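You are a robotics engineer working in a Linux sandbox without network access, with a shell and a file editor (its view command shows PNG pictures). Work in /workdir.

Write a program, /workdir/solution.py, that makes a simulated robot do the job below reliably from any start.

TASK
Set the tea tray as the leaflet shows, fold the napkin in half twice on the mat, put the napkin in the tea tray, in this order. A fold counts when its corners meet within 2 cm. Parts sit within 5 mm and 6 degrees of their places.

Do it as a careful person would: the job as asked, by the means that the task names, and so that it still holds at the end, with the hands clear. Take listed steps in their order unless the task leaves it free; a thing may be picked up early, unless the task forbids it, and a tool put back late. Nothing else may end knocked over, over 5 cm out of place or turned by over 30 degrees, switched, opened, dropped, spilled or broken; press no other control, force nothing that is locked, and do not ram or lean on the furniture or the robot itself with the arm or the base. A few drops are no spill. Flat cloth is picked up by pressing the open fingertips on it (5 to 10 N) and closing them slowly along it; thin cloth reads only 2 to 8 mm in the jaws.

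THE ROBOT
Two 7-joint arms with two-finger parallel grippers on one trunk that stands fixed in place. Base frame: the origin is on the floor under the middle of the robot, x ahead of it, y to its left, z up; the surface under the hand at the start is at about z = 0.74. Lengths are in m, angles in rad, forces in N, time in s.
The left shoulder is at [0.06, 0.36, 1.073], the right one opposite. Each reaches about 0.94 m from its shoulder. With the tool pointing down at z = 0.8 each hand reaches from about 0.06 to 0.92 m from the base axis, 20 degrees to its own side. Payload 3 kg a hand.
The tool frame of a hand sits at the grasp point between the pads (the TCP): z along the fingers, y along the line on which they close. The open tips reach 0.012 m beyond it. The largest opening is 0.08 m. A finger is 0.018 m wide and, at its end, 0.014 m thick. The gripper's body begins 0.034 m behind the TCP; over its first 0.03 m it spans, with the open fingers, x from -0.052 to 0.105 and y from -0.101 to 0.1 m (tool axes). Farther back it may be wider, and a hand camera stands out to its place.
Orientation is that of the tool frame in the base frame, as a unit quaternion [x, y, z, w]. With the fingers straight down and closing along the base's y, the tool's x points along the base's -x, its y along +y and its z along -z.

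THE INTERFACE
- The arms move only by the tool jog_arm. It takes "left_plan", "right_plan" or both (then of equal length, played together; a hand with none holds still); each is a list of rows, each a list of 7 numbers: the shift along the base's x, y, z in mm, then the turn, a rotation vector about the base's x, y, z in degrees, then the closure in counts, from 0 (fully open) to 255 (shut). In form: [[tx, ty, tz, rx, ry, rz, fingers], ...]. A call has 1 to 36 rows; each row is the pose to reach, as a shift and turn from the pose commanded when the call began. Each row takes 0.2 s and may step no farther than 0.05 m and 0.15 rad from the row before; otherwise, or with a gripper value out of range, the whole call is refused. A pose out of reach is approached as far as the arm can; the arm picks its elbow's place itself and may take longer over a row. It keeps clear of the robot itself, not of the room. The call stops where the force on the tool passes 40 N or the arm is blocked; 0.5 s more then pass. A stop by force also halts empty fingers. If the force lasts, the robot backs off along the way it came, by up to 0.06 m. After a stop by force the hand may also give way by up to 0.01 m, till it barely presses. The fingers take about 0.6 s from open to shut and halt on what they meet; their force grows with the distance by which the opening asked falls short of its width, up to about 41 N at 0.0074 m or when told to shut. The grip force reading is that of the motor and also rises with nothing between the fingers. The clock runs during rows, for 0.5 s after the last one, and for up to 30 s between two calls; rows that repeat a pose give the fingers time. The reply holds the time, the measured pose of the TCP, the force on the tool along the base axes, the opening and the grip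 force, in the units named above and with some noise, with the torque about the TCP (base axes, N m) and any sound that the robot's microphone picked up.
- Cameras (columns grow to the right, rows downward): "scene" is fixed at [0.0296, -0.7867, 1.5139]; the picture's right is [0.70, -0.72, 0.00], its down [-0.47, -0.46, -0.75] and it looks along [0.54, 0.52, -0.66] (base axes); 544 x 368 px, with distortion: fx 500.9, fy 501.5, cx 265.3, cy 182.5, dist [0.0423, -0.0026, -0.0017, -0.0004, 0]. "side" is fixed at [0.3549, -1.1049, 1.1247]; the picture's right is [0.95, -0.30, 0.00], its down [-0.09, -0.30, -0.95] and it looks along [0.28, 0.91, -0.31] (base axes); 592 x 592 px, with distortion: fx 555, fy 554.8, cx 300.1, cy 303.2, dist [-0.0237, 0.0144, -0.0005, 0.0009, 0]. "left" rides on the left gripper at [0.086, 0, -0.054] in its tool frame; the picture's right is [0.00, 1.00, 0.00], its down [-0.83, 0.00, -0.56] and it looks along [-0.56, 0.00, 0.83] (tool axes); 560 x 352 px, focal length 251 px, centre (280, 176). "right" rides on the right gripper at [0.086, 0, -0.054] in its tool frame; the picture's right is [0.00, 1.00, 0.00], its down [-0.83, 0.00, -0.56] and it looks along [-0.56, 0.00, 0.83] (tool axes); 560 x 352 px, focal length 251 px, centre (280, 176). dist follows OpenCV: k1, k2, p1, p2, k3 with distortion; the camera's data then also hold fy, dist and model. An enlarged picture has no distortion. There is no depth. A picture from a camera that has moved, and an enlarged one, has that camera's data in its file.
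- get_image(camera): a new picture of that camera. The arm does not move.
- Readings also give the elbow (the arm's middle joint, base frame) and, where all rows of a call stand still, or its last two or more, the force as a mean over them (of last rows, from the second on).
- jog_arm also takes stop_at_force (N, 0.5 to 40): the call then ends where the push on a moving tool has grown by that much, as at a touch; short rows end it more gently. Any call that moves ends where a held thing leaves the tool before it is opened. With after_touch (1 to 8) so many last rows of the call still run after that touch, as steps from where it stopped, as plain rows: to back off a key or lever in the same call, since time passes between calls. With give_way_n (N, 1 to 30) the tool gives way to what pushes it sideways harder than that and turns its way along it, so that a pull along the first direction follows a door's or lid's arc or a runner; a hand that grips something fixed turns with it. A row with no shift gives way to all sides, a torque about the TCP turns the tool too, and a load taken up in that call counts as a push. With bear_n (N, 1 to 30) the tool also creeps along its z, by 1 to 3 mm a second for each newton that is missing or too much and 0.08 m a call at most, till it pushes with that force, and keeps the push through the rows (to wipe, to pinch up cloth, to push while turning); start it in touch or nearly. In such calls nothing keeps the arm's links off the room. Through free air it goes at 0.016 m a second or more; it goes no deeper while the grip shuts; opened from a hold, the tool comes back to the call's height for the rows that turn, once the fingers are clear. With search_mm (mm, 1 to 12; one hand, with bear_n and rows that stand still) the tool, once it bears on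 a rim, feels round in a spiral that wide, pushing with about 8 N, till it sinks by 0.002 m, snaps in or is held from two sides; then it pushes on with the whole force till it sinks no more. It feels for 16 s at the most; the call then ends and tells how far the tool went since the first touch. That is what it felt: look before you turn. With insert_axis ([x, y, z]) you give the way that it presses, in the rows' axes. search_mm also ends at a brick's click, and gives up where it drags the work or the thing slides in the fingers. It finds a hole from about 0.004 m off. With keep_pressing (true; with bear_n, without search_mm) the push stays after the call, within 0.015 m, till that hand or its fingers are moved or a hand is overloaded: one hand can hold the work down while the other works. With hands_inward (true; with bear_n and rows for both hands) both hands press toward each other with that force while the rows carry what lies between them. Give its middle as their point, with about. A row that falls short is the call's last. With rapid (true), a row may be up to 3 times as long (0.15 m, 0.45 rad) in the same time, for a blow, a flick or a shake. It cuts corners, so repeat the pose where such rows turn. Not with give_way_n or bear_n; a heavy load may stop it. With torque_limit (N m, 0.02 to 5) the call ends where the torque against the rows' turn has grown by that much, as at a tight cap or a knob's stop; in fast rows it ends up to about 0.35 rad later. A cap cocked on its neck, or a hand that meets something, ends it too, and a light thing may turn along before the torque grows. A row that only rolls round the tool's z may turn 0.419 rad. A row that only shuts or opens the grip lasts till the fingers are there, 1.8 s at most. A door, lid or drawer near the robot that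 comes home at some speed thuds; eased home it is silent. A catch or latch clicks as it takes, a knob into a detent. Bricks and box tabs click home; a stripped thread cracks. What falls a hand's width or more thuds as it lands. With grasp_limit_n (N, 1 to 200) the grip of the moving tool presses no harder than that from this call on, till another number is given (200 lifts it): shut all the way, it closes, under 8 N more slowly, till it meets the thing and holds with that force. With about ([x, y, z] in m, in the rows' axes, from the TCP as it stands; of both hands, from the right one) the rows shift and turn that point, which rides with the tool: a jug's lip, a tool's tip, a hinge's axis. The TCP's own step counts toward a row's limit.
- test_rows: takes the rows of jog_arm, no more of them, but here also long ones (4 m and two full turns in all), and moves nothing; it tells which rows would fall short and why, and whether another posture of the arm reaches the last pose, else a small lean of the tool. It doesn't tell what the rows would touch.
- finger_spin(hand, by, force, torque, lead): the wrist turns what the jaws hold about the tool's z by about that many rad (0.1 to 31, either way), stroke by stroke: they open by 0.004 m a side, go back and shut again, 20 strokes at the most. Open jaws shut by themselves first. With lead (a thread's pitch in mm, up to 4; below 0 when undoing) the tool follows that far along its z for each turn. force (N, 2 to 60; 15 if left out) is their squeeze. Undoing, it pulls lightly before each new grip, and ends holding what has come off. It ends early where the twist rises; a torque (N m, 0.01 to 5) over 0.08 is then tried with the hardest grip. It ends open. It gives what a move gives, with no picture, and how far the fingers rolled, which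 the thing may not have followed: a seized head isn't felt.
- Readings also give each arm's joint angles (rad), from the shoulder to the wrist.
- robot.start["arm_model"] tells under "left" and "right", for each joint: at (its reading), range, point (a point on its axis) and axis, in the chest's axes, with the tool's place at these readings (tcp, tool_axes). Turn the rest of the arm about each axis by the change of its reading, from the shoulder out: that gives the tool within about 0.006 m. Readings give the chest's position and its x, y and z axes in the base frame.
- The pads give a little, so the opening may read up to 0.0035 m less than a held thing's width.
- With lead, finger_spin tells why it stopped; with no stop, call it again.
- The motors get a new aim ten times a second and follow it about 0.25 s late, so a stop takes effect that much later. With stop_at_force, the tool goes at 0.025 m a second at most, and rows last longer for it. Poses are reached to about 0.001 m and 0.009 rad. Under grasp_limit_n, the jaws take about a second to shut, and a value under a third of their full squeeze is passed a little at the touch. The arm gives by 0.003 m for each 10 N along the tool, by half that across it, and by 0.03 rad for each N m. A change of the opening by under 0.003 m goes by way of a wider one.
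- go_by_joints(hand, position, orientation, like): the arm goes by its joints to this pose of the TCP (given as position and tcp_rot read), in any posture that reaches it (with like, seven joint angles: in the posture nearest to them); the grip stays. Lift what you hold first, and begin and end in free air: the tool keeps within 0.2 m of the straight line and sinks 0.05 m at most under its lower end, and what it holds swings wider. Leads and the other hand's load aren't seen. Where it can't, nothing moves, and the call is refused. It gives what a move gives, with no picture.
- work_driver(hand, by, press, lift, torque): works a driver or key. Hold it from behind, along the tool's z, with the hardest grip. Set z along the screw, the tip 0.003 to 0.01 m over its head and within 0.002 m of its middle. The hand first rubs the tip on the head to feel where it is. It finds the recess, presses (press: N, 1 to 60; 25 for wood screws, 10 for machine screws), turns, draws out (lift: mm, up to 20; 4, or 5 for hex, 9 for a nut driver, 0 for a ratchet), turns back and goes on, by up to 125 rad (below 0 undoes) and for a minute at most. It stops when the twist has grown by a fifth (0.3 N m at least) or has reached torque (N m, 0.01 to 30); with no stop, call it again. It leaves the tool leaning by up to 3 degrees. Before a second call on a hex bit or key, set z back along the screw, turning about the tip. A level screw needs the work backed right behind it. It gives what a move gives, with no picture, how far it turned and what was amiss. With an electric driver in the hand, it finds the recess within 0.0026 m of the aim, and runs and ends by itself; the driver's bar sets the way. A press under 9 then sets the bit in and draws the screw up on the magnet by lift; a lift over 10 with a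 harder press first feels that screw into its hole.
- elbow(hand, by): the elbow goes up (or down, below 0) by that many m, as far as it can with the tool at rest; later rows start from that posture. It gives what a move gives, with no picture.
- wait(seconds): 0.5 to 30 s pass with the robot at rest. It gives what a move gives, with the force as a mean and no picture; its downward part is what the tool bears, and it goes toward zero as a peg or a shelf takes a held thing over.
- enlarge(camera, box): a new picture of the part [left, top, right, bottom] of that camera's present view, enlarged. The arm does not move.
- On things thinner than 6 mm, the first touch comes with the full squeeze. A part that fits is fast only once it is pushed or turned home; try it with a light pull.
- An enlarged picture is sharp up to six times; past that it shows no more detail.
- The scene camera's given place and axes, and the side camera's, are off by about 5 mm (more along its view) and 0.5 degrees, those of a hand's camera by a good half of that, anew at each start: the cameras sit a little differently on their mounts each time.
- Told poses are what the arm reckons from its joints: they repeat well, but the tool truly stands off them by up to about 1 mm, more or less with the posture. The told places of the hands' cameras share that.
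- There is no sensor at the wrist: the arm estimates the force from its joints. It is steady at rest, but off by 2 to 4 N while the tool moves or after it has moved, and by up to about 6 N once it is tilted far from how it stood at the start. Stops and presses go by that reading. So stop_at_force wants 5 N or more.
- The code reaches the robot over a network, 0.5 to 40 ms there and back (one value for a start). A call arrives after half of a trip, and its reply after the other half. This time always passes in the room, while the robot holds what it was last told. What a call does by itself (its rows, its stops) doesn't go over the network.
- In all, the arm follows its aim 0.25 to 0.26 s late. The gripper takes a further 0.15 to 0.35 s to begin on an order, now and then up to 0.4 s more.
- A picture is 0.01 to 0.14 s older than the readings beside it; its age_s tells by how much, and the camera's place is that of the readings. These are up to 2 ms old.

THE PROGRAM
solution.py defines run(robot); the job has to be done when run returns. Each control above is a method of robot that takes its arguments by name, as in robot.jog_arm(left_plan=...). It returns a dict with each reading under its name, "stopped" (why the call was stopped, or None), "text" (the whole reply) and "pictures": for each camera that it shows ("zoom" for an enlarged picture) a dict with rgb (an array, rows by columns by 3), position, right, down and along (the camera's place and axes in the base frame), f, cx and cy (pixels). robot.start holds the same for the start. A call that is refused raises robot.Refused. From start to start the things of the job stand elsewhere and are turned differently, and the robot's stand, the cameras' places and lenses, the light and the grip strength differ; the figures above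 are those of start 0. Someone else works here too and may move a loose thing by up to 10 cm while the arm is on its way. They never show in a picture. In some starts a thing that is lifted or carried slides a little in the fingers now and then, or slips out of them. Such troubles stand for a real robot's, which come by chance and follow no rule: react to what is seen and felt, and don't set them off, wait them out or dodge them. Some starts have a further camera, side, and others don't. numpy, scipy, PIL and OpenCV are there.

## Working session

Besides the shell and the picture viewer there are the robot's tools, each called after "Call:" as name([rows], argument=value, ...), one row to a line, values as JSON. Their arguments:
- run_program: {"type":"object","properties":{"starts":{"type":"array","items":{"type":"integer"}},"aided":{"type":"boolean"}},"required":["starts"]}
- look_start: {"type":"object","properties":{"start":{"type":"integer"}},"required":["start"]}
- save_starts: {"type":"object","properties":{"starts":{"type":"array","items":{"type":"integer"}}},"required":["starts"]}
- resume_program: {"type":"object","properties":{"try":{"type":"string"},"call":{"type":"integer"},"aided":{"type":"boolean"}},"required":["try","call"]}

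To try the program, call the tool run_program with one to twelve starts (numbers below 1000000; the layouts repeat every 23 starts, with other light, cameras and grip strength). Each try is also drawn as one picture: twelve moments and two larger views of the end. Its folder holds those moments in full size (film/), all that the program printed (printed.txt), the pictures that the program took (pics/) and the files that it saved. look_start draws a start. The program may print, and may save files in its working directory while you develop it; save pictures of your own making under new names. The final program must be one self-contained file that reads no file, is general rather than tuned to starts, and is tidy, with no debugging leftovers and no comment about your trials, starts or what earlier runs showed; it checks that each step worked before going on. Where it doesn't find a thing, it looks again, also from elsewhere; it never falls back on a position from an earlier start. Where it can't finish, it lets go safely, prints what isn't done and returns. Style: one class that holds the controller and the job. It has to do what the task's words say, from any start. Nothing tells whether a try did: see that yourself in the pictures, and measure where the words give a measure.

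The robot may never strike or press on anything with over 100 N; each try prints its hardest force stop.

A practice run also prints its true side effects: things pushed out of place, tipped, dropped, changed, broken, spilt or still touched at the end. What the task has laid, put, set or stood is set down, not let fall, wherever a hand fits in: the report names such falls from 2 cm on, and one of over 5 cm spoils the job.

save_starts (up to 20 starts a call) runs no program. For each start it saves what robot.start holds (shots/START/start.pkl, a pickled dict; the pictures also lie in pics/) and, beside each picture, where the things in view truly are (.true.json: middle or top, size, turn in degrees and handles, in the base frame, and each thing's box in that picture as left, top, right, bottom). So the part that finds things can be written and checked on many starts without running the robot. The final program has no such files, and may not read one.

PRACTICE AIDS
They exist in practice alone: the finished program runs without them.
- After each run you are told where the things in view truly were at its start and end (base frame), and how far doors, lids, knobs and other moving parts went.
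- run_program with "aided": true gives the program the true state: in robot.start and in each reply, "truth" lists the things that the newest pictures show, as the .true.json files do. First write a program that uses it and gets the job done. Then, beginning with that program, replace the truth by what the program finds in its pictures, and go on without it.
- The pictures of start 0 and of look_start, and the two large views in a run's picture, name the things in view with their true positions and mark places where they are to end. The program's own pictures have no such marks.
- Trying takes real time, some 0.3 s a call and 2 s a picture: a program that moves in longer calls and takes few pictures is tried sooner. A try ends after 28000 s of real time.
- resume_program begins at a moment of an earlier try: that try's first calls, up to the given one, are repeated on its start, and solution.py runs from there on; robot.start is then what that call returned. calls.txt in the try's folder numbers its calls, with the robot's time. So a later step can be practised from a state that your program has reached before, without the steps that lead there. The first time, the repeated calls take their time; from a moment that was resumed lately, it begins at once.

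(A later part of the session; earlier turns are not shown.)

```bash
cd /workdir; cat src/6_cloth_see.py; cat src/7_cloth.py
```

```text
    # ---------------------------------------------------------------- seeing the napkin

    def flatten(self, picture, centre, half):
        """The picture laid on the mat: where it shows the napkin, and how red that is there."""
        points = self.plane(centre, (half, half), CELL, CLOTH_Z)
        shows = self.sample(picture, self.napkin_pixels(picture), points)
        red = self.sample(picture, np.clip(picture["colour"][..., 0] + 0.1, 0, 0.9), points)
        return dict(points=points[..., :2], layers=np.dstack([shows, red]))

    def look_at_napkin(self, toward=None):
        """A view of the whole napkin, with its outline and corners; from over its middle, or its end `toward` that heading."""
        for attempt in range(6):
            if not len(self.napkin):
                self.search(attempt)
                continue
            middle = (self.napkin.min(0) + self.napkin.max(0)) / 2
            ring = unit(np.arange(0, 360, 15))
            cover = self.napkin[np.argmax(self.napkin @ ring.T, 0)] + (0.05 + 0.02 * attempt) * ring
            target = middle if toward is None else self.napkin[np.argmax(self.napkin @ unit(toward))]
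            cloth = self.flatten(self.view(HANDS, target, cover, 0.48 + 0.025 * attempt), middle, 0.4)
            shows = cloth["layers"][..., 0]
            pieces = self.blobs((shows > 0.5) & (self.room(at_height(cloth["points"], 0.78), ["tray"]) > 0.004), 1500)
            self.napkin = cloth["points"][pieces[0]][::40] if pieces else np.zeros((0, 2))
            if not pieces:
                continue
            if attempt >= 2 or not (self.morph(pieces[0], cv2.MORPH_DILATE, 3) & np.isnan(shows)).any():
                return self.describe(cloth, ndimage.binary_fill_holes(pieces[0]))
        raise RuntimeError("the napkin was not found")

    def describe(self, cloth, mask):
        shows = cloth["layers"][..., 0]
        shows[...] = np.where(np.isnan(shows), np.nan, mask)
        cloth.update(inside=cloth["points"][mask], area=mask.sum() * CELL ** 2, tips=self.tips(cloth))
        corners = [self.fit_corner(cloth, *tip) for tip in cloth["tips"]]
        cloth["corners"] = []
        for corner in sorted(corners, key=lambda corner: -corner["score"]):
            if corner["score"] > 0.55 and all(length(corner["at"] - other["at"]) > 0.02 for other in cloth["corners"]):
                cloth["corners"].append(corner)
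        return cloth

    @staticmethod
    def quad(cloth):
        """The four points of the outline that span the most, anticlockwise: place, way into the cloth and score as a corner."""
        inside = cloth["inside"]
        hull = cv2.convexHull(inside.astype(np.float32))[:, 0].astype(float)
        cross = np.outer(hull[:, 0], hull[:, 1]) - np.outer(hull[:, 1], hull[:, 0])
        triangles = cross[:, :, None] + cross[None] + cross.T[:, None]
        i, j = np.unravel_index(np.argmax(triangles.max(2) - triangles.min(2)), cross.shape)
        result = []
        for tip in hull[[i, triangles[i, j].argmin(), j, triangles[i, j].argmax()]]:
            near = [corner for corner in cloth["corners"] if length(corner["at"] - tip) < 0.14 * (corner["score"] - 0.45)]
            if near:
                blunt = max(length(inside - near[0]["at"]).min() - 0.003, 0)
                result.append(dict(near[0], inward=normed(near[0]["edges"].sum(0)), score=near[0]["score"] - 10 * blunt))
            else:
                result.append(dict(at=tip, inward=normed(inside[length(inside - tip) < 0.04].mean(0) - tip), score=0.4))
        return result

    def tips(self, cloth):
        """The points at which the outline juts out, each with the direction that leads into the cloth."""
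        shows, radius = cloth["layers"][..., 0], int(0.024 / CELL)
        mask = shows > 0.5
        disc = cv2.getStructuringElement(cv2.MORPH_ELLIPSE, (2 * radius + 1,) * 2) / (np.pi * radius ** 2)
        share = cv2.filter2D(np.nan_to_num(shows), -1, disc)
        rim = mask & ~self.morph(mask, cv2.MORPH_ERODE, 1) & (share < 0.4)
        inside, tips = cloth["points"][mask], []
        for point in cloth["points"][rim][np.argsort(share[rim])]:
            if all(length(point - tip) > 0.025 for tip, _ in tips):
                tips.append((point, normed(inside[length(inside - point) < 0.04].mean(0) - point)))
        return tips[:12]

    @staticmethod
    def read(cloth, points):
        """The view's layers at points of the mat, given as rows by columns."""
        cells = ((points - cloth["points"][0, 0]) / CELL).astype(np.float32)
        return cv2.remap(cloth["layers"], cells[..., 1], cells[..., 0], cv2.INTER_LINEAR, borderValue=(np.nan,) * 4)

    @staticmethod
    def plaid(material):
        """How red the napkin is at these places, measured from its white corner."""
        white = np.clip(0.5 + (PLAID / 6 - abs(wrap(material - PLAID / 6, 0, PLAID))) / 0.003, 0, 1)
        return (1 - 0.7 * white[..., 0]) * (1 - 0.7 * white[..., 1])

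    def fit_patch(self, cloth, place, offsets, red, inside, stages):
        """Moves a patch, given as offsets from a place (x, y, angle), to where it fits best: (score, place)."""
        known = np.isfinite(inside)
        plain = inside > 0.5
        red = normed(red[plain] - red[plain].mean())
        for reach, swing in stages:
            places = place + np.stack(grid(*[np.linspace(-r, r, 7) for r in (*np.broadcast_to(reach, 2), swing)]), -1)
            places[:, :2] = place[:2] + (places[:, :2] - place[:2]) @ axes(place[2])
            points = places[:, None, :2] + offsets[:, :1] * unit(places[:, 2])[:, None] + offsets[:, 1:] * unit(places[:, 2] + 90)[:, None]
            shows, seen = np.moveaxis(self.read(cloth, points), -1, 0)
            seen = np.nan_to_num(seen[:, plain], nan=0.45)
            wrong = np.nan_to_num(abs(shows - inside), nan=0.3)
            scores = normed(seen - seen.mean(1, keepdims=True)) @ red - wrong[:, plain].mean(1)
            if (known & ~plain).any():
                scores -= 0.8 * wrong[:, known & ~plain].mean(1)
            place = places[np.argmax(scores)]
        return scores.max(), place

    def fit_corner(self, cloth, tip, inward):
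        """The napkin's corner that fits a tip best: its place, its two edges and where in the plaid they begin."""
        steps = np.r_[-0.009, -0.006, -0.003, np.arange(0.002, 0.047, 0.003)]
        offsets = np.stack(grid(steps, steps), -1)
        inside = (offsets > 0).all(1).astype(float)
        fits = []
        for begins in itertools.product((0, PLAID / 3), repeat=2):
            fits.append((*self.fit_patch(cloth, vec(*tip, heading(inward) - 45), offsets, self.plaid(offsets + begins), inside,
                                         ((0.006, 21), (0.002, 6))), begins))
        score, place, begins = max(fits, key=lambda fit: fit[0])
        return dict(score=score, at=place[:2], edges=axes(place[2]), begins=vec(*begins))

    def fit_plaid(self, cloth, place, begins, along, across, reach):
        """Moves a place (x, y, angle) that stands for a corner of the plaid till the checks in a box beside it fit."""
        offsets = np.stack(grid(np.arange(*along, 0.003), np.arange(*across, 0.003)), -1)
        return self.fit_patch(cloth, place, offsets, self.plaid(offsets + begins), np.ones(len(offsets)),
                              ((reach, 9), (0.003, 3), (0.001, 1)))

    @staticmethod
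    def next_corner(begins, steps=1):
        """Where in the plaid the edges begin at the corner that comes so many steps later, anticlockwise."""
        for _ in range(steps % 4):
            begins = vec(begins[1], PLAID / 3 - begins[0])
        return begins

    def border(self, cloth, start, way):
        """The point at which a strip that leads that way from the start leaves the cloth."""
        along, aside = np.arange(0, 0.07, 0.0005), np.linspace(-0.012, 0.012, 9)
        strip = start + aside[:, None, None] * unit(way + 90) + along[:, None] * unit(way)
        return start + 0.0005 * np.median(np.nansum(self.read(cloth, strip)[..., 0], 1)) * unit(way)

    def middles(self, cloth):
        """The middles of opposite edges that lie flat, found by counting the checks from a clear corner.

        Each entry holds both middles (x, y, the edge's direction) and where in the plaid the first edge begins.
        """
        found = []
        for corner, back in itertools.product([tip for tip in self.quad(cloth) if tip["score"] > 0.8], (0, 1)):
            begins, places = self.next_corner(corner["begins"], -back), [vec(*corner["at"], heading(corner["edges"][0]) - 90 * back)]
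            for along, across in [(checks * (1 - 2 * back), 0) for checks in (1.0, 2.0, 2.0)] + [(0, 2.0)] * 5:
                score, place = self.fit_plaid(cloth, placed(places[-1], (along * PLAID, across * PLAID, 0)), begins, (-0.03, 0.03),
                                              (-0.042, -0.006) if across else (0.006, 0.042), 0.006)
                if score < 0.6:
                    break
                places.append(place)
            else:
                pair = places[3], places[-1] + vec(0, 0, 180)
                misses = [length(self.border(cloth, placed(place, (0, 0.03, 0))[:2], place[2] - 90) - place[:2]) for place in pair]
                central = length((pair[0] + pair[1])[:2] / 2 - cloth["inside"].mean(0)) < 0.028
                if central and max(misses) < 0.0045 and all(length(place[:2] - other[0][:2]) > 0.05 for place in pair for other in found):
                    found.append((*pair, begins))
        return found

    def read_fold(self, cloth, fold):
        """Measures a folded napkin, given roughly which way its fold faces and how its top layer's plaid begins.

        Returns None if it hasn't that shape. Else the fold gains, for the left end, the middle and the right end
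        of the open edge: the top layer's places there, and the gaps (along, aside) to the layer under it.
        """
        tips = np.array([tip["at"] for tip in self.quad(cloth)])
        tips = np.roll(tips, -np.argmax(tips @ unit(fold["facing"] + 45)), 0)
        sides = np.roll(tips, -1, 0) - tips
        if (abs(length(sides) - np.tile([NAPKIN / 2, fold["long"]], 2)) > 0.045).any():
            return None
        facing = heading(sides[3] - sides[1] + (sides[2] - sides[0]) @ axes(90)) - 90
        frame, tops, gaps, scores, widths = axes(facing), [], [], [], []
        for index, side in ((1, 1), (2, -1)):
            inner = tips[index] + vec(0.03, -0.03 * side) @ frame
            outer = self.border(cloth, inner, facing + 180) + self.border(cloth, inner, facing + 90 * side) - inner
            score, top = self.fit_plaid(cloth, vec(*(outer + vec(0.01, -0.008 * side) @ frame), facing + 90 * (index - 2)),
                                        self.next_corner(fold["begins"], index - 2), (0.004, 0.046), (0.004, 0.046), 0.012)
            own = top[2] - 90 * (index - 2)
            inner = top[:2] + vec(0.022, -0.022 * side) @ axes(own)
            gaps.append([(length(self.border(cloth, inner, own + turn) - inner) - 0.023) * sign for turn, sign in ((180, -1), (90 * side, side))])
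            widths.append(2 * (self.border(cloth, top[:2] + vec(0.125, -0.045 * side) @ frame, facing) - top[:2]) @ frame[0] - NAPKIN)
            tops.append(top[:2])
            scores.append(score)
        _, middle = self.fit_plaid(cloth, vec(*np.mean(tops, 0), facing - 90), self.next_corner(fold["begins"], -1),
                                   (-0.033, 0.033), (0.004, 0.04), 0.011)
        inner = middle[:2] + 0.022 * frame[0]
        aside = gaps[0][1] + gaps[1][1]
        gaps.insert(1, [0.023 - length(self.border(cloth, inner, facing + 180) - inner), aside])
        tops.insert(1, middle[:2])
        return dict(fold, facing=facing, tops=np.array(tops), gaps=np.array(gaps), widths=vec(*widths), scores=vec(*scores), cloth=cloth)


    # ---------------------------------------------------------------- planning a lay

    def assignments(self, name):
        """The ways to give the holds of a lay to the hands."""
        return [(self.tray_hand,)] if name == "carry" else list(itertools.permutations(HANDS, len(LAYS[name]["holds"])))

    @staticmethod
    def handy(hand, xy, yaw):
        """The yaw, taken round to where the wrist has its range at that place."""
        return wrap(yaw, heading(xy - SHOULDER[hand][:2]) - 45 * SIDE[hand])

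    @staticmethod
    def crowding(room, wanted=0.015):
        return 20 * np.maximum(wanted - room, 0) + 200 * np.maximum(min(wanted, 0) - room, 0)

    def pinches(self, name, hold, hand, grips, wanted=0.015):
        """The poses, by flip and tilt, in which the hand can take the grips (x, y, yaw), and what each costs.

        Near its shoulder the arm is too stiff to bear gently on the mat.
        """
        lay, xy = LAYS[name], grips[..., None, None, :2]
        tilts, flips = vec(*lay["tilts"][hold]), vec(*lay["flips"])[:, None]
        yaw = self.handy(hand, xy, grips[..., None, None, 2] + flips)
        poses = pose(xy, PINCH_Z, yaw, tilts[:, None] * unit(yaw), lay["opening"])
        stiff = 12 * np.maximum(0.44 - length(xy - SHOULDER[hand][:2]), 0)
        return poses, self.crowding(self.slack({hand: poses}), wanted) + stiff + 0.0002 * ((tilts - tilts[0]) ** 2 + flips)

    def footprint(self, name, sites):
        """Points of the napkin as it lies after the lay at these sites."""
        back, front, half = LAYS[name]["covers"]
        x, y = grid(np.linspace(back, front, 5), np.linspace(-half, half, 5))
        return placed(sites[..., None, :], np.c_[x, y, 0 * x])[..., :2]

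    def sites(self, name):
        """The best frames (x, y, yaw) for a lay, with their costs: on the mat, clear of things, good for the next grips."""
        lay = LAYS[name]
        to_end = (-np.mean(lay["covers"][:2]), 0, 0)
        if name == "carry":
            return placed(placed(self.tray, [[*COMPARTMENT, turn] for turn in (90, -90)]), to_end), np.zeros(2)
        if name not in self.best_sites:
            x, y, yaw = grid(np.linspace(-0.12, 0.08, 11), np.linspace(-0.15, 0.15, 11), np.arange(0, 360, 15))
            sites = placed(placed(self.mat, np.c_[x, y, yaw]), to_end)
            cloth = self.footprint(name, sites)
            overhang = np.maximum((abs((cloth - self.mat[:2]) @ axes(self.mat[2]).T) - self.mat_half).max(-1) + 0.015, 0)
            off_table = np.maximum(self.table[0] - cloth, cloth - self.table[1]).max(-1)
            room = np.minimum(self.room(at_height(cloth, CLOTH_Z + 0.01)), -off_table).min(-1)
            costs = ((6 if lay["exact"] else 2) * (overhang.max(-1) + 3 * overhang.mean(-1))
                     + 0.5 * self.crowding(room, 0.04) + 0.3 * np.hypot(x, y))
            best = np.argsort(costs)[:1500]
            sites, costs = sites[best], costs[best] + self.strain(name, sites[best])
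            best = np.argsort(costs)[:600]
            sites, costs = sites[best], costs[best]
            costs += 1.5 * np.concatenate([self.ease(lay["then"][0], placed(some[:, None], lay["then"][1:]))
                                           for some in np.array_split(sites, 12)])
            best = np.argsort(costs)[:200]
            self.best_sites[name] = sites[best], costs[best] - self.strain(name, sites[best])
        return self.best_sites[name]

    def strain(self, name, sites):
        """What the hardest end of the lay's way costs the hands at each site."""
        lay, costs = LAYS[name], {}
        ends = vec(lay["way"][0], lay["way"][-1])
        for (hold, (aside, yaw)), hand in itertools.product(enumerate(lay["holds"]), HANDS):
            places = placed(sites[:, None, None], [(x, aside, yaw) for x in ends[:, 0]])
            yaws = self.handy(hand, places[..., :2], places[..., 2] + vec(*lay["flips"])[:, None])
            costs[hold, hand] = self.leaned(hand, pose(places, ends[:, 1], yaws), lay["tilts"][hold][:1])[1].max(-1).min(-1)
        return np.min([sum(costs[pair] for pair in enumerate(hands)) for hands in self.assignments(name)], 0)

    def ease(self, name, grips):
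        """What it costs to take each of these sets of grips with room to spare."""
        return np.min([self.first_poses(name, hands, grips, 0.028)[1].min((-1, -2)) for hands in self.assignments(name)], 0)

    def leaned(self, hand, poses, tilts):
        """The poses, each with the lean that suits it best, and what they cost; near the mat level tips are best."""
        along = [tilt * unit(poses[..., 3]) for tilt in tilts]
        outward = normed(poses[..., :2] - SHOULDER[hand][:2])
        leans = np.stack(along + [along[0] + angle * outward for angle in (12, 22, 32, 44)], -2)
        options = pose(poses[..., None, :2], poses[..., None, 2], poses[..., None, 3], leans, 0)
        uneven = abs((leans * unit(options[..., 3] + 90)).sum(-1)) * (options[..., 2] < 0.78)
        costs = self.crowding(self.slack({hand: options})) + 0.0001 * length(leans - along[0][..., None, :]) ** 2 + 0.02 * uneven
        return pick_along(options, costs.argmin(-1)), costs.min(-1)

    def plan_lay(self, name, choices):
        """The best of the choices (cost, grips) for a lay: its site and each hand's poses from the pinch on; or None."""
        lay, options = LAYS[name], []
        for (cost, grips), hands in itertools.product(choices, self.assignments(name)):
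            sites, site_costs = self.sites(name) if lay["covers"] else (placed(grips, (-lay["way"][0][0], 0, 0)), np.zeros(1))
            starts, start_costs = self.first_poses(name, hands, grips)
            if start_costs.min() > 1.2:
                continue
            swing = wrap(sites[:, 2] - 90 - heading(grips[-1, :2] - grips[0, :2])) if len(hands) == 2 else 0 * site_costs
            totals, ways = (cost + site_costs + 2e-5 * swing ** 2)[:, None, None] + start_costs, []
            for hold, hand in enumerate(hands):
                aside, yaw = lay["holds"][hold]
                aside = np.sign(aside) * min(abs(aside), length(grips[0, :2] - grips[-1, :2]) / 2 + lay["widen"])
                places = placed(sites[:, None], [(x, aside, yaw) for x, _ in lay["way"]])[:, None]
                twist = wrap(sites[:, 2] + yaw - grips[hold, 2] - swing)
                first = starts[hand][:, 0, 3] if hold == 0 else starts[hand][0, :, 3]
                yaws = (first + (swing + twist)[:, None])[..., None]
                if len(hands) == 1:
                    yaws = self.handy(hand, places[..., -1:, :2], yaws)
                way, costs = self.leaned(hand, pose(places, vec(*lay["way"])[:, 1], yaws), lay["tilts"][hold])
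                totals = totals + np.expand_dims(costs.max(-1), 2 - hold)
                ways.append(way)
            if len(hands) == 2:
                room = self.slack(dict(zip(hands, (ways[0][:, :, None], ways[1][:, None]))))
                totals += self.crowding(room.min(-1), 0.008)
            else:
                totals -= 0.4 * SIDE[hands[0]] * (sites[:, 1, None, None] + grips[0, 1])
            for site, *flips in np.transpose(np.unravel_index(np.argsort(totals, None)[:8], totals.shape)):
                options.append((totals[(site, *flips)], sites[site], grips,
                                {hand: [starts[hand][tuple(flips)], *ways[hold][site, flips[hold]]] for hold, hand in enumerate(hands)}))
        plans = []
        for cost, site, grips, ways in sorted(options, key=lambda option: option[0])[:16]:
            ways = self.lifted(name, ways)
            rows = self.rows({hand: way[0] for hand, way in ways.items()}, ways, 0.1, 30)
            idle = {OTHER[hand]: self.aside(OTHER[hand], own) for hand, own in rows.items() if len(rows) == 1}
            cost += self.crowding(self.slack({**rows, **idle}).min(), 0.005)
            plans.append(dict(cost=cost, site=site, grips=grips, ways=ways, idle=idle, done=False))
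        return min((plan for plan in plans if plan["cost"] < 7), key=lambda plan: plan["cost"], default=None)

    def first_poses(self, name, hands, grips, wanted=0.015):
        """The best poses for taking the grips, and their costs, by the flip of the first hand and of the second."""
        poses, costs = {}, 0
        for hold, hand in enumerate(hands):
            own, own_costs = self.pinches(name, hold, hand, grips[..., hold, :], wanted)
            others = (-3, -1) if hold == 0 else (-4, -2)
            poses[hand] = np.expand_dims(own, (others[0] - 1, others[1] - 1))
            costs = costs + np.expand_dims(own_costs, others)
        shape = (*costs.shape[:-2], -1)
        together = self.crowding(self.between(*(self.arm(hand, own) for hand, own in poses.items())), 0.004) if len(hands) == 2 else 0
        poses = {hand: np.broadcast_to(own, (*costs.shape, 7)).reshape(*shape, 7) for hand, own in poses.items()}
        costs = (costs + together).reshape(shape)
        return {hand: pick_along(own, costs.argmin(-1)) for hand, own in poses.items()}, costs.min(-1)

    def lifted(self, name, ways):
        """The ways with the poses that lead from the pinch up to where the napkin hangs, turning about the hands' middle."""
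        ends = np.array([way[:2] for way in ways.values()])
        middles, spans = ends[..., :2].mean(0), ends[0, :, :2] - ends[-1, :, :2]
        swing = wrap(heading(spans[1]) - heading(spans[0]))
        shares = vec(0, 0, 0.2, 0.4, 0.6, 0.8)
        heights = vec(0.2, 0.9, 1, 1, 1, 1) if LAYS[name]["exact"] else vec(0.1, 0.4, 0.7, 0.9, 1, 1)
        line = np.interp(shares, (0, 1), length(spans))[:, None] * unit(heading(spans[0]) + shares * swing)
        result = {}
        for hold, (hand, way) in enumerate(ways.items()):
            xy = middles[0] + shares[:, None] * (middles[1] - middles[0]) + (0.5 - hold) * line
            poses = pose(xy, way[0][2] + heights * (way[1][2] - way[0][2]), way[0][3] + shares * (way[1][3] - way[0][3]))
            result[hand] = np.array([way[0], *self.leaned(hand, poses, [way[0][4:6] @ unit(way[0][3])])[0], *way[1:]])
        return result
```

```bash
cd /workdir/dev; cat looks.py | head -40; cat x12.py x7.py | head -120
```

```text
from pv import *
def view(f,res=.0016):
    J,p,T=load(f); t=T.get('napkin'); c=np.array(t['centre'][:2]) if t else (J.napkin.min(0)+J.napkin.max(0))/2; cl=J.flatten(p,c,.4)
    m=J.blobs((cl['layers'][...,0]>.5)&(J.room(at_height(cl['points'],.78),['tray'])>.004))[0]; J.describe(cl,ndimage.binary_fill_holes(m))
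    return J,p,t,cl,draw(J,p,cl,t,half=(.21,.25),res=res)[0]
if __name__=='__main__':
    run,cols=sys.argv[1],int(sys.argv[2]); ims=[];lab=[]
    for a in sys.argv[3:]:
        s,_,ns=a.partition(':')
        fs=[find(run,s,n) for n in ns.split(',')] if ns and '-' not in ns else sorted(glob.glob(f'/workdir/runs/{run}_start{s}/p*look.pkl'))
        if '-' in ns: i,j=ns.split('-'); fs=fs[int(i or 0):int(j) if j else None]
        for f in fs:
            try: J,p,t,cl,im=view(f,1.6/1000*cols/5)
            except Exception as e: print(f,e); continue
            ims.append(im); lab.append(f"{s} {f.split('/')[-1][:4]} {cl['area']/.33**2:.2f}")
    mont(ims,cols,'/workdir/dev/a.png',1,lab)
for _name in 'even free_corner smooth clear_hands'.split(): _trace(_name)
def _run(s):
    try: s.survey(); s.set_tray(); s.place_napkin(); s.set_tray(); _log('DONE')
    finally: s.clear_hands()
TeaTrayJob.run=_run
def _truth(s,tag):
    t=_T.get('napkin')
    if not t: return
    c=np.array(t['own_corners']); d=np.sort([length(c[i,:2]-c[j,:2]) for i in range(4) for j in range(i)])
    _log('           FOLD',tag,'dists',(1000*d).round().astype(int).tolist(),('z'+str((1000*c[:,2]-743).round().astype(int).tolist()) if d[-1]<.1 else ''),'open',t['lies_open'],'mid',t['centre'][:2])
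_c5=TeaTrayJob.call
def _c6(s,control,**k):
    if s.now['time']>CAP and control=='enlarge': raise RuntimeError('cap')
    return _c5(s,control,**k)
TeaTrayJob.call=_c6
CAP=900
```

```bash
cd /workdir/dev; python3 looks.py 080 4 26:64,67,69 23:58,61 28:50,53 30:70,73 32:47,50 33:67
```

```text
(no output)
```

View /workdir/dev/a.png

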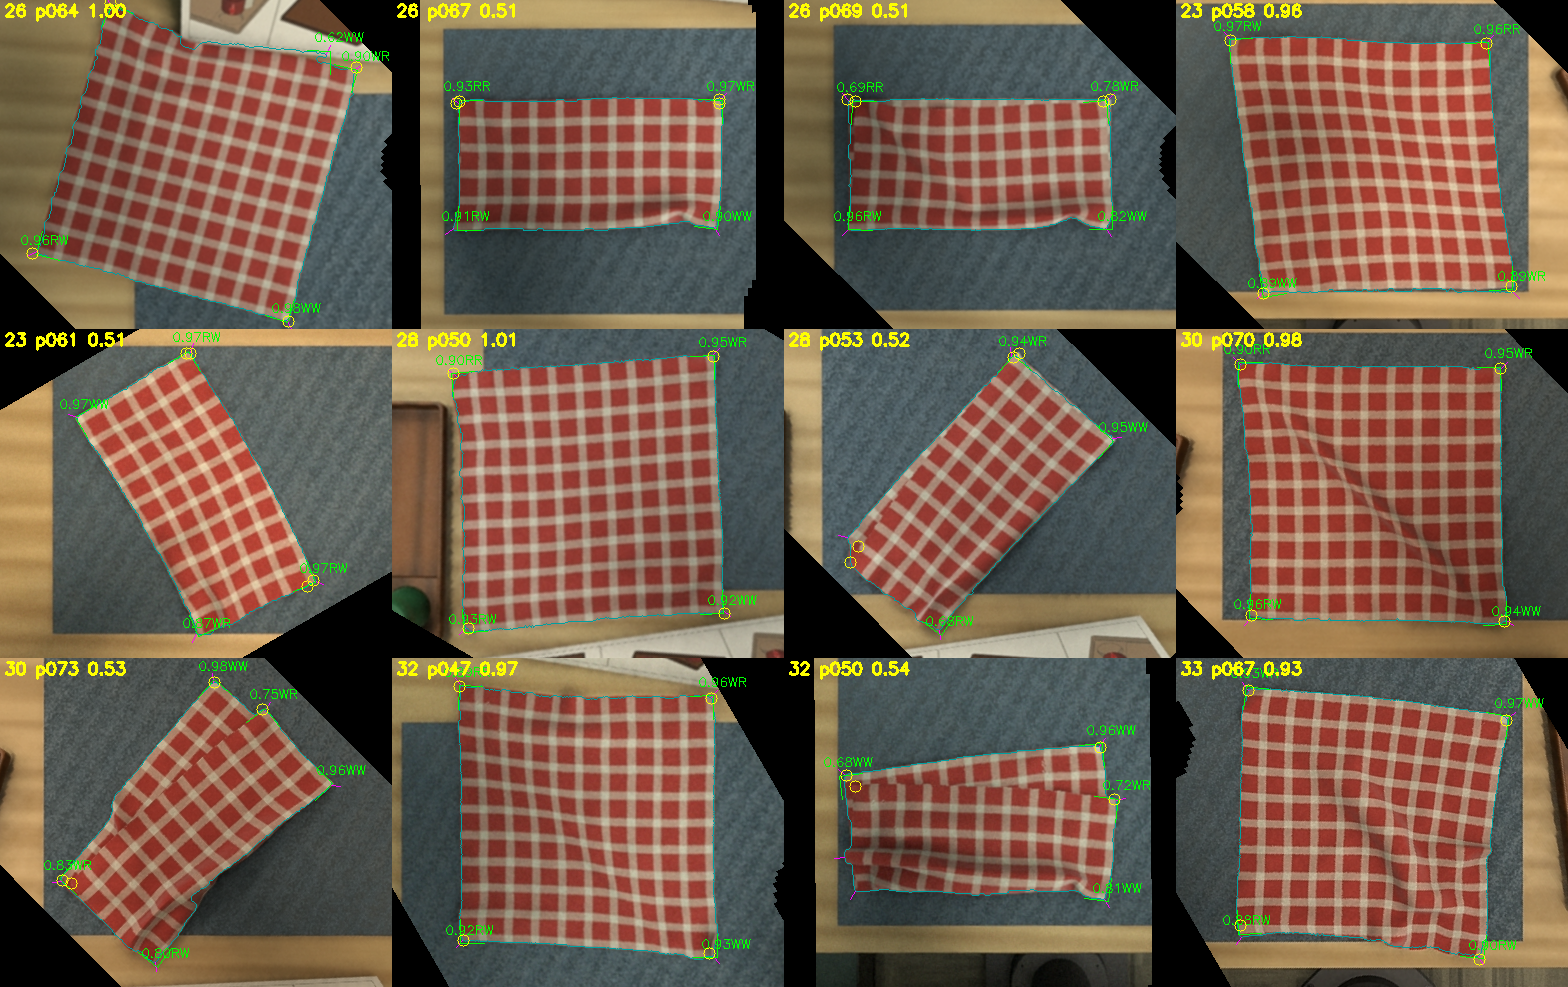

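```bash
cd /workdir; awk '$1>=732 && $1<=770' runs/080_start30/log.txt | cut -c1-200 | head -60; echo ======; awk '$1>=443 && $1<=481' runs/080_start32/log.txt | cut -c1-200 | grep -E 'jog|stopped' | tail -22
```

```text
 732.2 #359   LOOK p70 area 0.98 0.89 0.96 0.91 0.95 [336 327 329 329] [479 455]
 732.2 #359   lay [first, <cloth>, [[0, [[0.7098, 0.1462, 270.9598], [0.7337, -0.13, 449.9598]]], [0, [[0.7427, -0.13, 449.9598], [0.7188, 0.1464, 270.9598]]], [0, [[0.5681, -0.0013, 0.7066], [0.8478,
 741.5 #361     offset [<cloth>, <cloth>, [0.7427, -0.13], True] 
 741.5 #362     offset [<cloth>, <cloth>, [0.7188, 0.1464], True] 
 741.5 #362     pinch [{right:{down:[0.7435, -0.1292, 0.758, 89.9598, 0.0, 0.0, 44.0], sweep:[0.0, 0.0], bare:False, thin:0.0008, thick:0.0045}, left:{down:[0.7201, 0.1468, 0.758, -89.0402, 0.0, 0.0, 
 762.5 #369     let_go [[right, left], [-0.0, -0.0], False] 
 766.7 #371 quarter [{facing:224.8775, begins:[0.011, 0.011], long:0.3300}] 
 769.7 #373   LOOK p73 area 0.53 0.99 0.82 0.78 0.95 [202 323 168 323] [375 369]
 769.7 #373 halve [] 
======
```

```bash
cd /workdir; cat dev/c1.py | head -150; ls dev
```

```text
CLOTH_LOG=False
for _name in 'halve quarter stow lay pinch let_go offset stroke recentre part_layers'.split(): _trace(_name)
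def _truth(s,tag):
    t=_T.get('napkin')
    if not t: return
    c=np.array(t['own_corners'])[:,:2]; d=np.sort([length(c[i]-c[j]) for i in range(4) for j in range(i)])
    _log('           FOLD',tag,'dists',(1000*d).round().astype(int).tolist(),'open',t['lies_open'],'mid',t['centre'][:2])
_look=TeaTrayJob.look_at_napkin
def _look2(s,*a,**k):
    _stack.append('look'); c=_look(s,*a,**k); _stack.pop(); q=s.quad(c); P=np.array([k['at'] for k in q])
    _log(f"{s.now['time']:6.1f} #{s._calls}   LOOK p{_n[0]} area {c['area']/NAPKIN**2:.2f}",*[f"{k['score']:.2f}" for k in q],(1000*length(P-np.roll(P,1,0))).astype(int),(1000*length(P[:2]-P[2:])).astype(int)); _truth(s,''); return c
TeaTrayJob.look_at_napkin=_look2
_rf=TeaTrayJob.read_fold
def _rf2(s,c,f):
    r=_rf(s,c,f); pickle.dump({k:f[k] for k in('facing','begins','long')},open(f'fold{_n[0]:03d}.pkl','wb')); t=_T.get('napkin')
    if r is None: _log('           READ none'); return r
    tr=''
    if t:
        C=np.array(t['own_corners'])[:,:2]; fr=axes(r['facing'])
        tr=[(1000*(C[length(C-top)<.06]-top)@fr.T).round().astype(int).tolist() for top in r['tops'][::2]]
    _log('           READ',(1000*r['gaps']).round().astype(int).tolist(),'w',(1000*r['widths']).round().astype(int).tolist(),r['scores'].round(2),'true',tr); return r
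TeaTrayJob.read_fold=_rf2
_plan=TeaTrayJob.plan_lay
def _plan2(s,name,ch):
    pl=_plan(s,name,ch)
    if pl: _log(f"           PLAN {name} cost {pl['cost']:.2f} site {_fmt(pl['site'])}",*[f"{h[0]} {w[0][:2].round(3)} {w[0][3]:.0f}>{w[-1][3]:.0f} t{w[0][4:6]@unit(w[0][3]):.0f} L{length(w[:,4:6]).max():.0f}" for h,w in pl['ways'].items()])
    elif ch: _log('           NOPLAN',name,len(ch))
    return pl
TeaTrayJob.plan_lay=_plan2
_call3=TeaTrayJob.call
def _call4(s,control,**k):
    if control in('go_by_joints','elbow'): b=s.now[k['hand']+'_joint angles']
    r=_call3(s,control,**k)
    if control in('go_by_joints','elbow'): _log('           JOINTS',control,k['hand'],np.round(b,1).tolist(),np.round(s.now[k['hand']+'_joint angles'],1).tolist(),r['stopped'])
    if 'leant' in r['text'] and r['stopped']: _log('           ELBOWS',s.now['left_elbow'],s.now['right_elbow'],s.wall)
    return r
TeaTrayJob.call=_call4
a.png
b.png
base.py
build.sh
c1.py
cal.py
clean.py
crn.py
cv.py
cz.py
e1.png
ed.py
el.npy
elb.pkl
ex.sh
f0.py
f1.py
f2.py
fo.sh
fs.sh
fv.py
insertfiles.txt
k0.py
lg.sh
looks.py
m0.npy
m0.png
m1.npy
m1.png
m10.npy
m13.npy
m15.npy
m16.npy
m19.npy
m20.npy
m5.npy
mk.sh
mkres.py
mont.py
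off.py
old
oldp.py
pst.py
pv.py
res.sh
rv.py
shot.py
show.sh
src_058
states.py
sum.sh
t0.py
t1.py
t10.py
t11.py
t12.py
t13.py
t14.py
t15.py
t16.py
t17.py
t18.py
t19.py
t2.py
t20.py
t21.py
t22.py
t23.py
t24.py
t25.py
t3.py
t30.py
t31.py
t32.py
t33.py
t34.py
t34.txt
t35.py
t36.py
t37.py
t38.py
t39.py
t4.py
t40.npy
t40.py
t41.py
t5.py
t6.py
t7.py
t8.py
t9.py
t_survey.py
tail.py
tr.py
trayfiles.txt
u.py
x1.py
x10.py
x11.py
x12.py
x13.py
x14.py
x2.py
x3.py
x4.py
x5.py
x6.py
x7.py
x8.py
x9.py
```

```bash
cd /workdir; sed -n '/LOOK p70 /,/LOOK p73 /p' runs/080_start30/log.txt | cut -c1-260 | grep -v offset; echo; sed -n '/LOOK p47 /,/LOOK p50 /p' runs/080_start32/log.txt | cut -c1-260 | grep -v offset; cat dev/tail.py | head -70
```

```text
 732.2 #359   LOOK p70 area 0.98 0.89 0.96 0.91 0.95 [336 327 329 329] [479 455]
           FOLD  dists [321, 324, 324, 332, 448, 472]  open 0.94 mid [0.709, 0.01]
 732.2 #359   lay [first, <cloth>, [[0, [[0.7098, 0.1462, 270.9598], [0.7337, -0.13, 449.9598]]], [0, [[0.7427, -0.13, 449.9598], [0.7188, 0.1464, 270.9598]]], [0, [[0.5681, -0.0013, 0.7066], [0.8478, 0.0123, 179.3732]]], [0, [[0.8479, 0.0213, 179.3732], [0.56
           PLAN first cost 1.06 site [0.6375, -0.0379, 224.8775] r [ 0.743 -0.13 ] 90>135 t0 L44 l [0.719 0.146] -89>-45 t0 L12
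              pic p071_halve_lay right 
              pic p072_halve_lay left 
 741.5 #362     pinch [{right:{down:[0.7435, -0.1292, 0.758, 89.9598, 0.0, 0.0, 44.0], sweep:[0.0, 0.0], bare:False, thin:0.0008, thick:0.0045}, left:{down:[0.7201, 0.1468, 0.758, -89.0402, 0.0, 0.0, 44.0], sweep:[0.0, -0.0], bare:False, thin:0.0008, thick:0.0
                . r[0.7429, -0.1289, 0.7567] F[-1.0, 0.0, -1.5] w0.0439 g0.0 touch
                . l[0.7203, 0.1461, 0.7573] F[-0.3, -1.2, 0.8] w0.0441 g0.1 touch
                . l[0.7208, 0.1462, 0.7572] F[-2.8, -1.5, 6.8] w0.0021 g36.1 r[0.7435, -0.1283, 0.7565] F[-2.2, -0.1, 7.6] w0.0021 g36.0 
            -> pinch True
 762.5 #369     let_go [[right, left], [-0.0, -0.0], False] 
          -> lay {cost:1.0619, site:[0.6375, -0.0379, 224.8775], grips:[[0.7427, -0.13, 449.9598], [0.7188, 0.1464, 270.9598]], ways:{right:<(11, 7)>, left:<(11, 7)>}, idle:{}, done:True}
        -> halve {facing:224.8775, begins:[0.011, 0.011], long:0.3300}
 766.7 #371 quarter [{facing:224.8775, begins:[0.011, 0.011], long:0.3300}] 
            pic p073_quarter_look right 
 769.7 #373   LOOK p73 area 0.53 0.99 0.82 0.78 0.95 [202 323 168 323] [375 369]

 443.7 #235   LOOK p47 area 0.97 0.89 0.90 0.92 0.94 [325 328 328 337] [480 452]
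           FOLD  dists [315, 323, 326, 327, 445, 468]  open 0.93 mid [0.578, 0.107]
 443.7 #235   lay [first, <cloth>, [[0, [[0.5847, 0.2455, 271.0513], [0.6012, -0.0327, 449.0513]]], [0, [[0.6102, -0.0329, 449.0513], [0.5937, 0.2457, 271.0513]]], [0, [[0.716, 0.116, 179.3847], [0.4405, 0.1088, 343.718]]], [0, [[0.438, 0.1001, 343.718], [0.71
           PLAN first cost 0.25 site [0.3854, 0.1557, 179.9716] r [ 0.61  -0.033] 89>90 t0 L0 l [0.594 0.246] -89>-90 t0 L24
              pic p048_halve_lay right 
              pic p049_halve_lay left 
 452.3 #238     pinch [{right:{down:[0.6102, -0.0333, 0.758, 89.0513, 0.0, 0.0, 44.0], sweep:[0.0, 0.0], bare:False, thin:0.0008, thick:0.0045}, left:{down:[0.5937, 0.2445, 0.758, -88.9487, 0.0, 0.0, 44.0], sweep:[0.0, -0.0], bare:False, thin:0.0008, thick:0.0
                . r[0.6101, -0.0338, 0.7569] F[0.3, -0.9, 2.1] w0.0441 g0.0 touch
                . l[0.594, 0.2437, 0.7566] F[-0.6, -0.3, 0.7] w0.0439 g0.4 touch
                . l[0.5942, 0.2436, 0.7565] F[-4.0, -0.5, 6.6] w0.0021 g38.1 r[0.6104, -0.0335, 0.7567] F[-0.2, 0.2, 7.1] w0.002 g33.6 
            -> pinch True
 468.4 #244     let_go [[right, left], [-0.0, 0.0], False] 
          -> lay {cost:0.2497, site:[0.3854, 0.1557, 179.9716], grips:[[0.6102, -0.0329, 449.0513], [0.5937, 0.2457, 271.0513]], ways:{right:<(11, 7)>, left:<(11, 7)>}, idle:{}, done:True}
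        -> halve {facing:179.9716, begins:[0.011, 0.011], long:0.3300}
 478.6 #246 quarter [{facing:179.9716, begins:[0.011, 0.011], long:0.3300}] 
            pic p050_quarter_look left 
 481.6 #248   LOOK p50 area 0.54 0.65 0.40 0.78 0.94 [338 150 323 201] [380 367]


# ======== development tail
import pickle, traceback, time as _time
np.set_printoptions(precision=4,suppress=True,linewidth=200)
def _log(*a): open('log.txt','a').write(' '.join(map(str,a))+'\n')
def _fmt(v):
    if isinstance(v,np.ndarray): return str(np.round(v,4).tolist()) if v.size<=10 else f'<{v.shape}>'
    if isinstance(v,dict): return '<pic>' if 'rgb' in v else '<cloth>' if 'layers' in v else '{'+', '.join(f'{k}:{_fmt(x)}' for k,x in v.items())+'}'
    if isinstance(v,(list,tuple)): return '['+', '.join(map(_fmt,v[:8]))+']'
    if isinstance(v,(float,np.floating)): return f'{v:.4f}'
    return str(v)
_depth=[0]; _T={}; _n=[0]; _stack=[]
def _trace(name):
    f=getattr(TeaTrayJob,name)
    def g(s,*a,**k):
        _log(f"{s.now['time']:6.1f} #{getattr(s,'_calls',0)} "+'  '*_depth[0]+name,_fmt(a),_fmt(k) if k else ''); _depth[0]+=1; _stack.append(name)
        try: r=f(s,*a,**k)
        finally: _depth[0]-=1; _stack.pop()
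        if r is not None: _log('        '+'  '*_depth[0]+'-> '+name,_fmt(r))
        return r
    setattr(TeaTrayJob,name,g)
_call=TeaTrayJob.call
def _call2(s,control,**k):
    r=_call(s,control,**k); s._calls=getattr(s,'_calls',0)+1
    for t in r.get('truth') or []: _T[t['name']+('T' if 'top' in t else '')]=t
    hs=[h for h in HANDS if h+'_plan' in k]
    if control=='jog_arm':
        extra=[l for l in r['text'].split('\n') if not l.startswith(('time','left_','right_','chest','stops so far')) and 'joints allow' not in l and 'hardest press' not in l and 'head pan' not in l and l.strip()]
        if extra or 'bear_n' in k or 'grasp_limit_n' in k:
            _log('          '+'  '*_depth[0]+'.',' '.join(f"{h[0]}{s.now[h+'_position']} F{s.now[h+'_force']} w{s.width(h)} g{s.now[h+'_finger_force']}" for h in hs),' / '.join('touch' if 'as much as' in e else e[:200] for e in extra))
    return r
TeaTrayJob.call=_call2
_pic=TeaTrayJob.picture
def _pic2(s,hand,around=None):
    p=_pic(s,hand,around); _n[0]+=1
    name=f"p{_n[0]:03d}_{'_'.join(_stack[-2:])}"
    st={k:v for k,v in s.__dict__.items() if k not in('robot','now','best_sites')}; st['now']={k:v for k,v in s.now.items() if k not in('pictures','truth','arm_model')}
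    pickle.dump((dict(p,rgb=p['rgb'].astype(np.uint8),colour=p['colour'].astype(np.float16)),st,dict(_T)),open(name+'.pkl','wb'))
    t=_T.get('napkin'); _log('          '+'  '*_depth[0]+'pic',name,hand,(f"open {t['lies_open']} {t['own_corners']}" if t and CLOTH_LOG else ''))
    return p
TeaTrayJob.picture=_pic2
CLOTH_LOG=False
for _name in 'survey set_tray seat search look_at_tray tray_is_set pick put insert release'.split(): _trace(_name)
def run(robot):
    job=TeaTrayJob(robot)
    try: job.run()
    except Exception as e: _log(''.join(l for l in traceback.format_tb(e.__traceback__) if ', in g\n' not in l)[-900:],repr(e)); print(repr(e))
    _log('END',job.now['time'],_fmt(job.parts),_fmt(job.tray))
```

```bash
cd /workdir; sed -n '/LOOK p56 /,/LOOK p68 /p' runs/080_start24/log.txt | grep -E 'PLAN|pinch |^ +\. ' | cut -c1-200 | sed -E 's/ +/ /g' | head -40; cd dev; python3 looks.py 080 4 24:53,56,65,68 40:88,91 42:60,63
```

```text
 PLAN carry cost -0.21 site [0.7327, 0.5023, 372.15] l [0.598 0.025] -104>102 t0 L0
 541.6 #272 pinch [{left:{down:[0.5813, 0.0263, 0.758, -104.4879, 0.0, 0.0, 44.0], sweep:[0.0213, -0.0055], bare:False, thin:0.0024, thick:0.0050}}] 
 . l[0.5804, 0.0262, 0.7571] F[-1.8, 0.9, 1.5] w0.0437 g0.0 touch
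 . l[0.6016, 0.0204, 0.7566] F[-4.7, 2.0, 7.3] w0.0086 g5.2 
 . l[0.5817, 0.0255, 0.7571] F[-1.3, 0.8, 0.6] w0.0476 g0.4 touch
 . l[0.6024, 0.0202, 0.7568] F[-4.8, 0.5, 6.4] w0.002 g15.5 
 . l[0.5815, 0.026, 0.7599] F[-0.2, -0.8, 0.1] w0.0523 g0.2 touch
 . l[0.602, 0.0201, 0.7566] F[-5.4, 2.4, 7.4] w0.002 g14.6 
 -> pinch False
 PLAN carry cost -0.21 site [0.7323, 0.5026, 372.175] l [0.624 0.02 ] -102>102 t0 L0
 591.7 #299 pinch [{left:{down:[0.6034, 0.0225, 0.758, -101.9989, 0.0, 0.0, 44.0], sweep:[0.0215, -0.0046], bare:False, thin:0.0024, thick:0.0050}}] 
 . l[0.6038, 0.0219, 0.7571] F[0.1, -0.1, 1.2] w0.0437 g0.0 touch
 . l[0.6245, 0.0172, 0.7569] F[-6.7, 2.5, 7.7] w0.0035 g4.5 
 . l[0.6036, 0.0225, 0.7573] F[-0.2, -0.2, 1.1] w0.048 g0.5 touch
 . l[0.6239, 0.0174, 0.757] F[-6.5, 1.6, 7.2] w0.002 g14.3 
 . l[0.6039, 0.0223, 0.7572] F[-0.9, 1.2, 1.4] w0.0526 g0.0 touch
 . l[0.6255, 0.0176, 0.7567] F[-5.5, 2.3, 6.3] w0.0 g15.6 
 -> pinch False
 PLAN carry cost -0.21 site [0.7322, 0.5025, 372.275] l [0.642 0.017] -102>102 t0 L0
 639.1 #325 pinch [{left:{down:[0.6213, 0.0185, 0.758, -101.5256, 0.0, 0.0, 44.0], sweep:[0.0216, -0.0044], bare:False, thin:0.0024, thick:0.0050}}] 
 . l[0.6225, 0.0185, 0.7572] F[-2.0, 1.1, -0.2] w0.0441 g0.0 touch
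 . l[0.6423, 0.0143, 0.757] F[-4.4, 0.5, 5.4] w0.0016 g13.7 
 . l[0.6217, 0.0178, 0.7571] F[0.8, 1.8, 1.7] w0.0488 g0.1 touch
 . l[0.6423, 0.0132, 0.7567] F[-3.5, 2.0, 6.9] w0.0 g8.3 
 . l[0.6221, 0.0175, 0.7572] F[-1.6, 2.0, 0.1] w0.0526 g0.0 touch
 . l[0.643, 0.0137, 0.757] F[-5.6, 1.3, 7.0] w0.0 g11.0 
 -> pinch False
 PLAN carry cost -0.21 site [0.7321, 0.5023, 372.075] l [0.65 0.013] -101>102 t0 L0
 686.4 #351 pinch [{left:{down:[0.6313, 0.0124, 0.758, -100.8853, 0.0, 0.0, 44.0], sweep:[0.0216, -0.0042], bare:False, thin:0.0024, thick:0.0050}}] 
 . l[0.6317, 0.0123, 0.7573] F[-2.7, 1.6, 0.4] w0.0433 g0.1 touch
 . l[0.653, 0.0077, 0.7571] F[-1.5, 1.1, 6.5] w0.0027 g22.1 
 -> pinch True
```

View /workdir/dev/a.png

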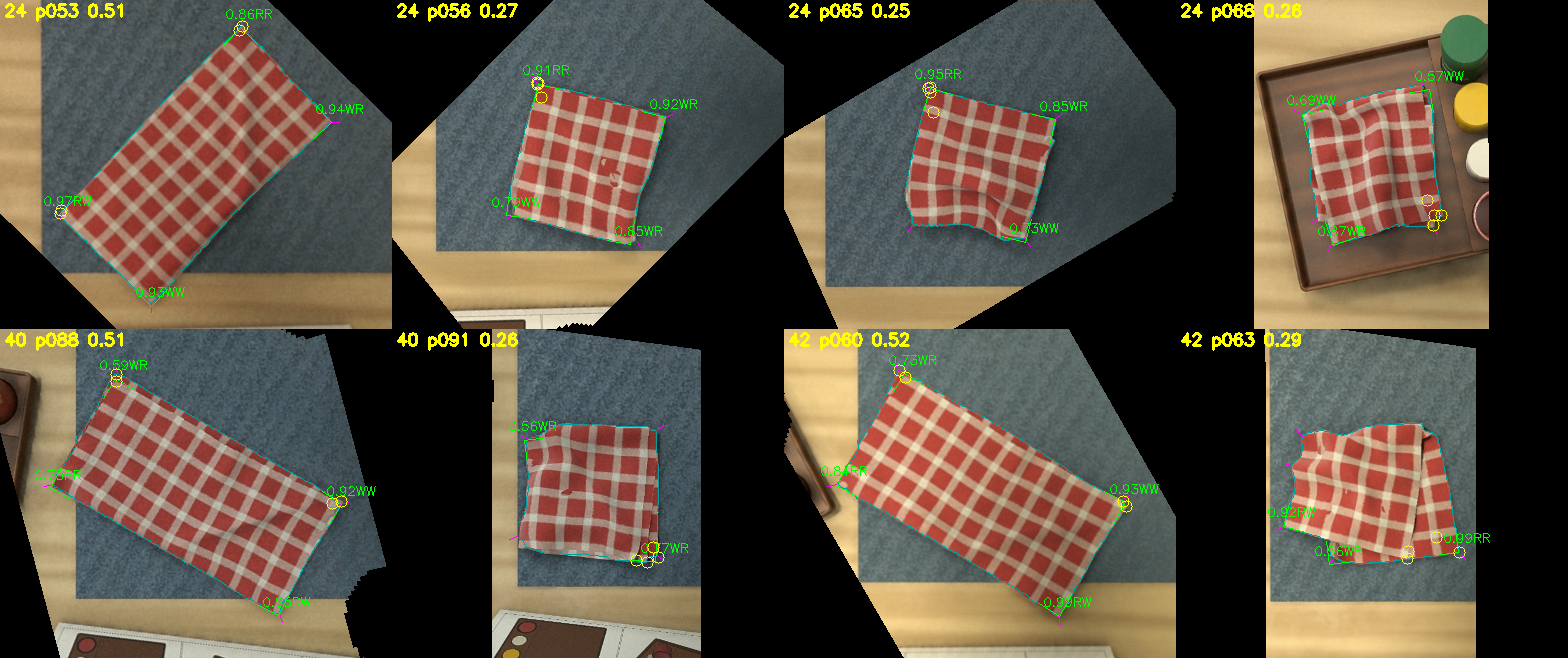

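```bash
cd /workdir/dev; cat cz.py; python3 cz.py 080 6 26:56,60,64 30:57,62,67 40:80,81,82 42:42,45,55 25:77 23:78,85 36:62,65,66
```

```text
from looks import *
# cz.py RUN cols start:n,n : zoom on the corner that is worst in the first picture named
def zoom(run,s,n,near,half=.06,res=.0005):
    J,p,t,cl,_=view(find(run,s,n)); C=np.array(t['own_corners']); q=J.quad(cl); mid=cl['inside'].mean(0)
    k=min(q,key=lambda k:k['score'] if near is None else length(k['at']-near)); a=heading(k['at']-mid)
    P=J.plane(k['at']-.025*unit(a),(half,half),res,.745,a)[::-1,::-1]; im=np.ascontiguousarray(np.nan_to_num(J.sample(p,p['rgb'],P))[...,::-1].astype(np.uint8))
    Q=lambda q: tuple(np.round((((P[0,0,:2]-np.array(q[:2]))@axes(a).T)/res)[::-1]).astype(int).tolist())
    cv2.drawMarker(im,Q(k['at']),(0,255,0),0,10)
    for i,c in enumerate(C): cv2.circle(im,Q(c),4,(0,255,255),1); cv2.putText(im,f'{c[2]*1000-743:.0f}',Q(c),0,.55,(0,255,255),1)
    return im,f"{s} {n} {k['score']:.2f}",k['at']
o=[]
for a in sys.argv[3:]:
    s,ns=a.split(':'); near=None
    for n in ns.split(','): im,l,near=zoom(sys.argv[1],s,n,near); o.append((im,l))
mont([a for a,_ in o],int(sys.argv[2]),'/workdir/dev/a.png',1,[b for _,b in o])
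```

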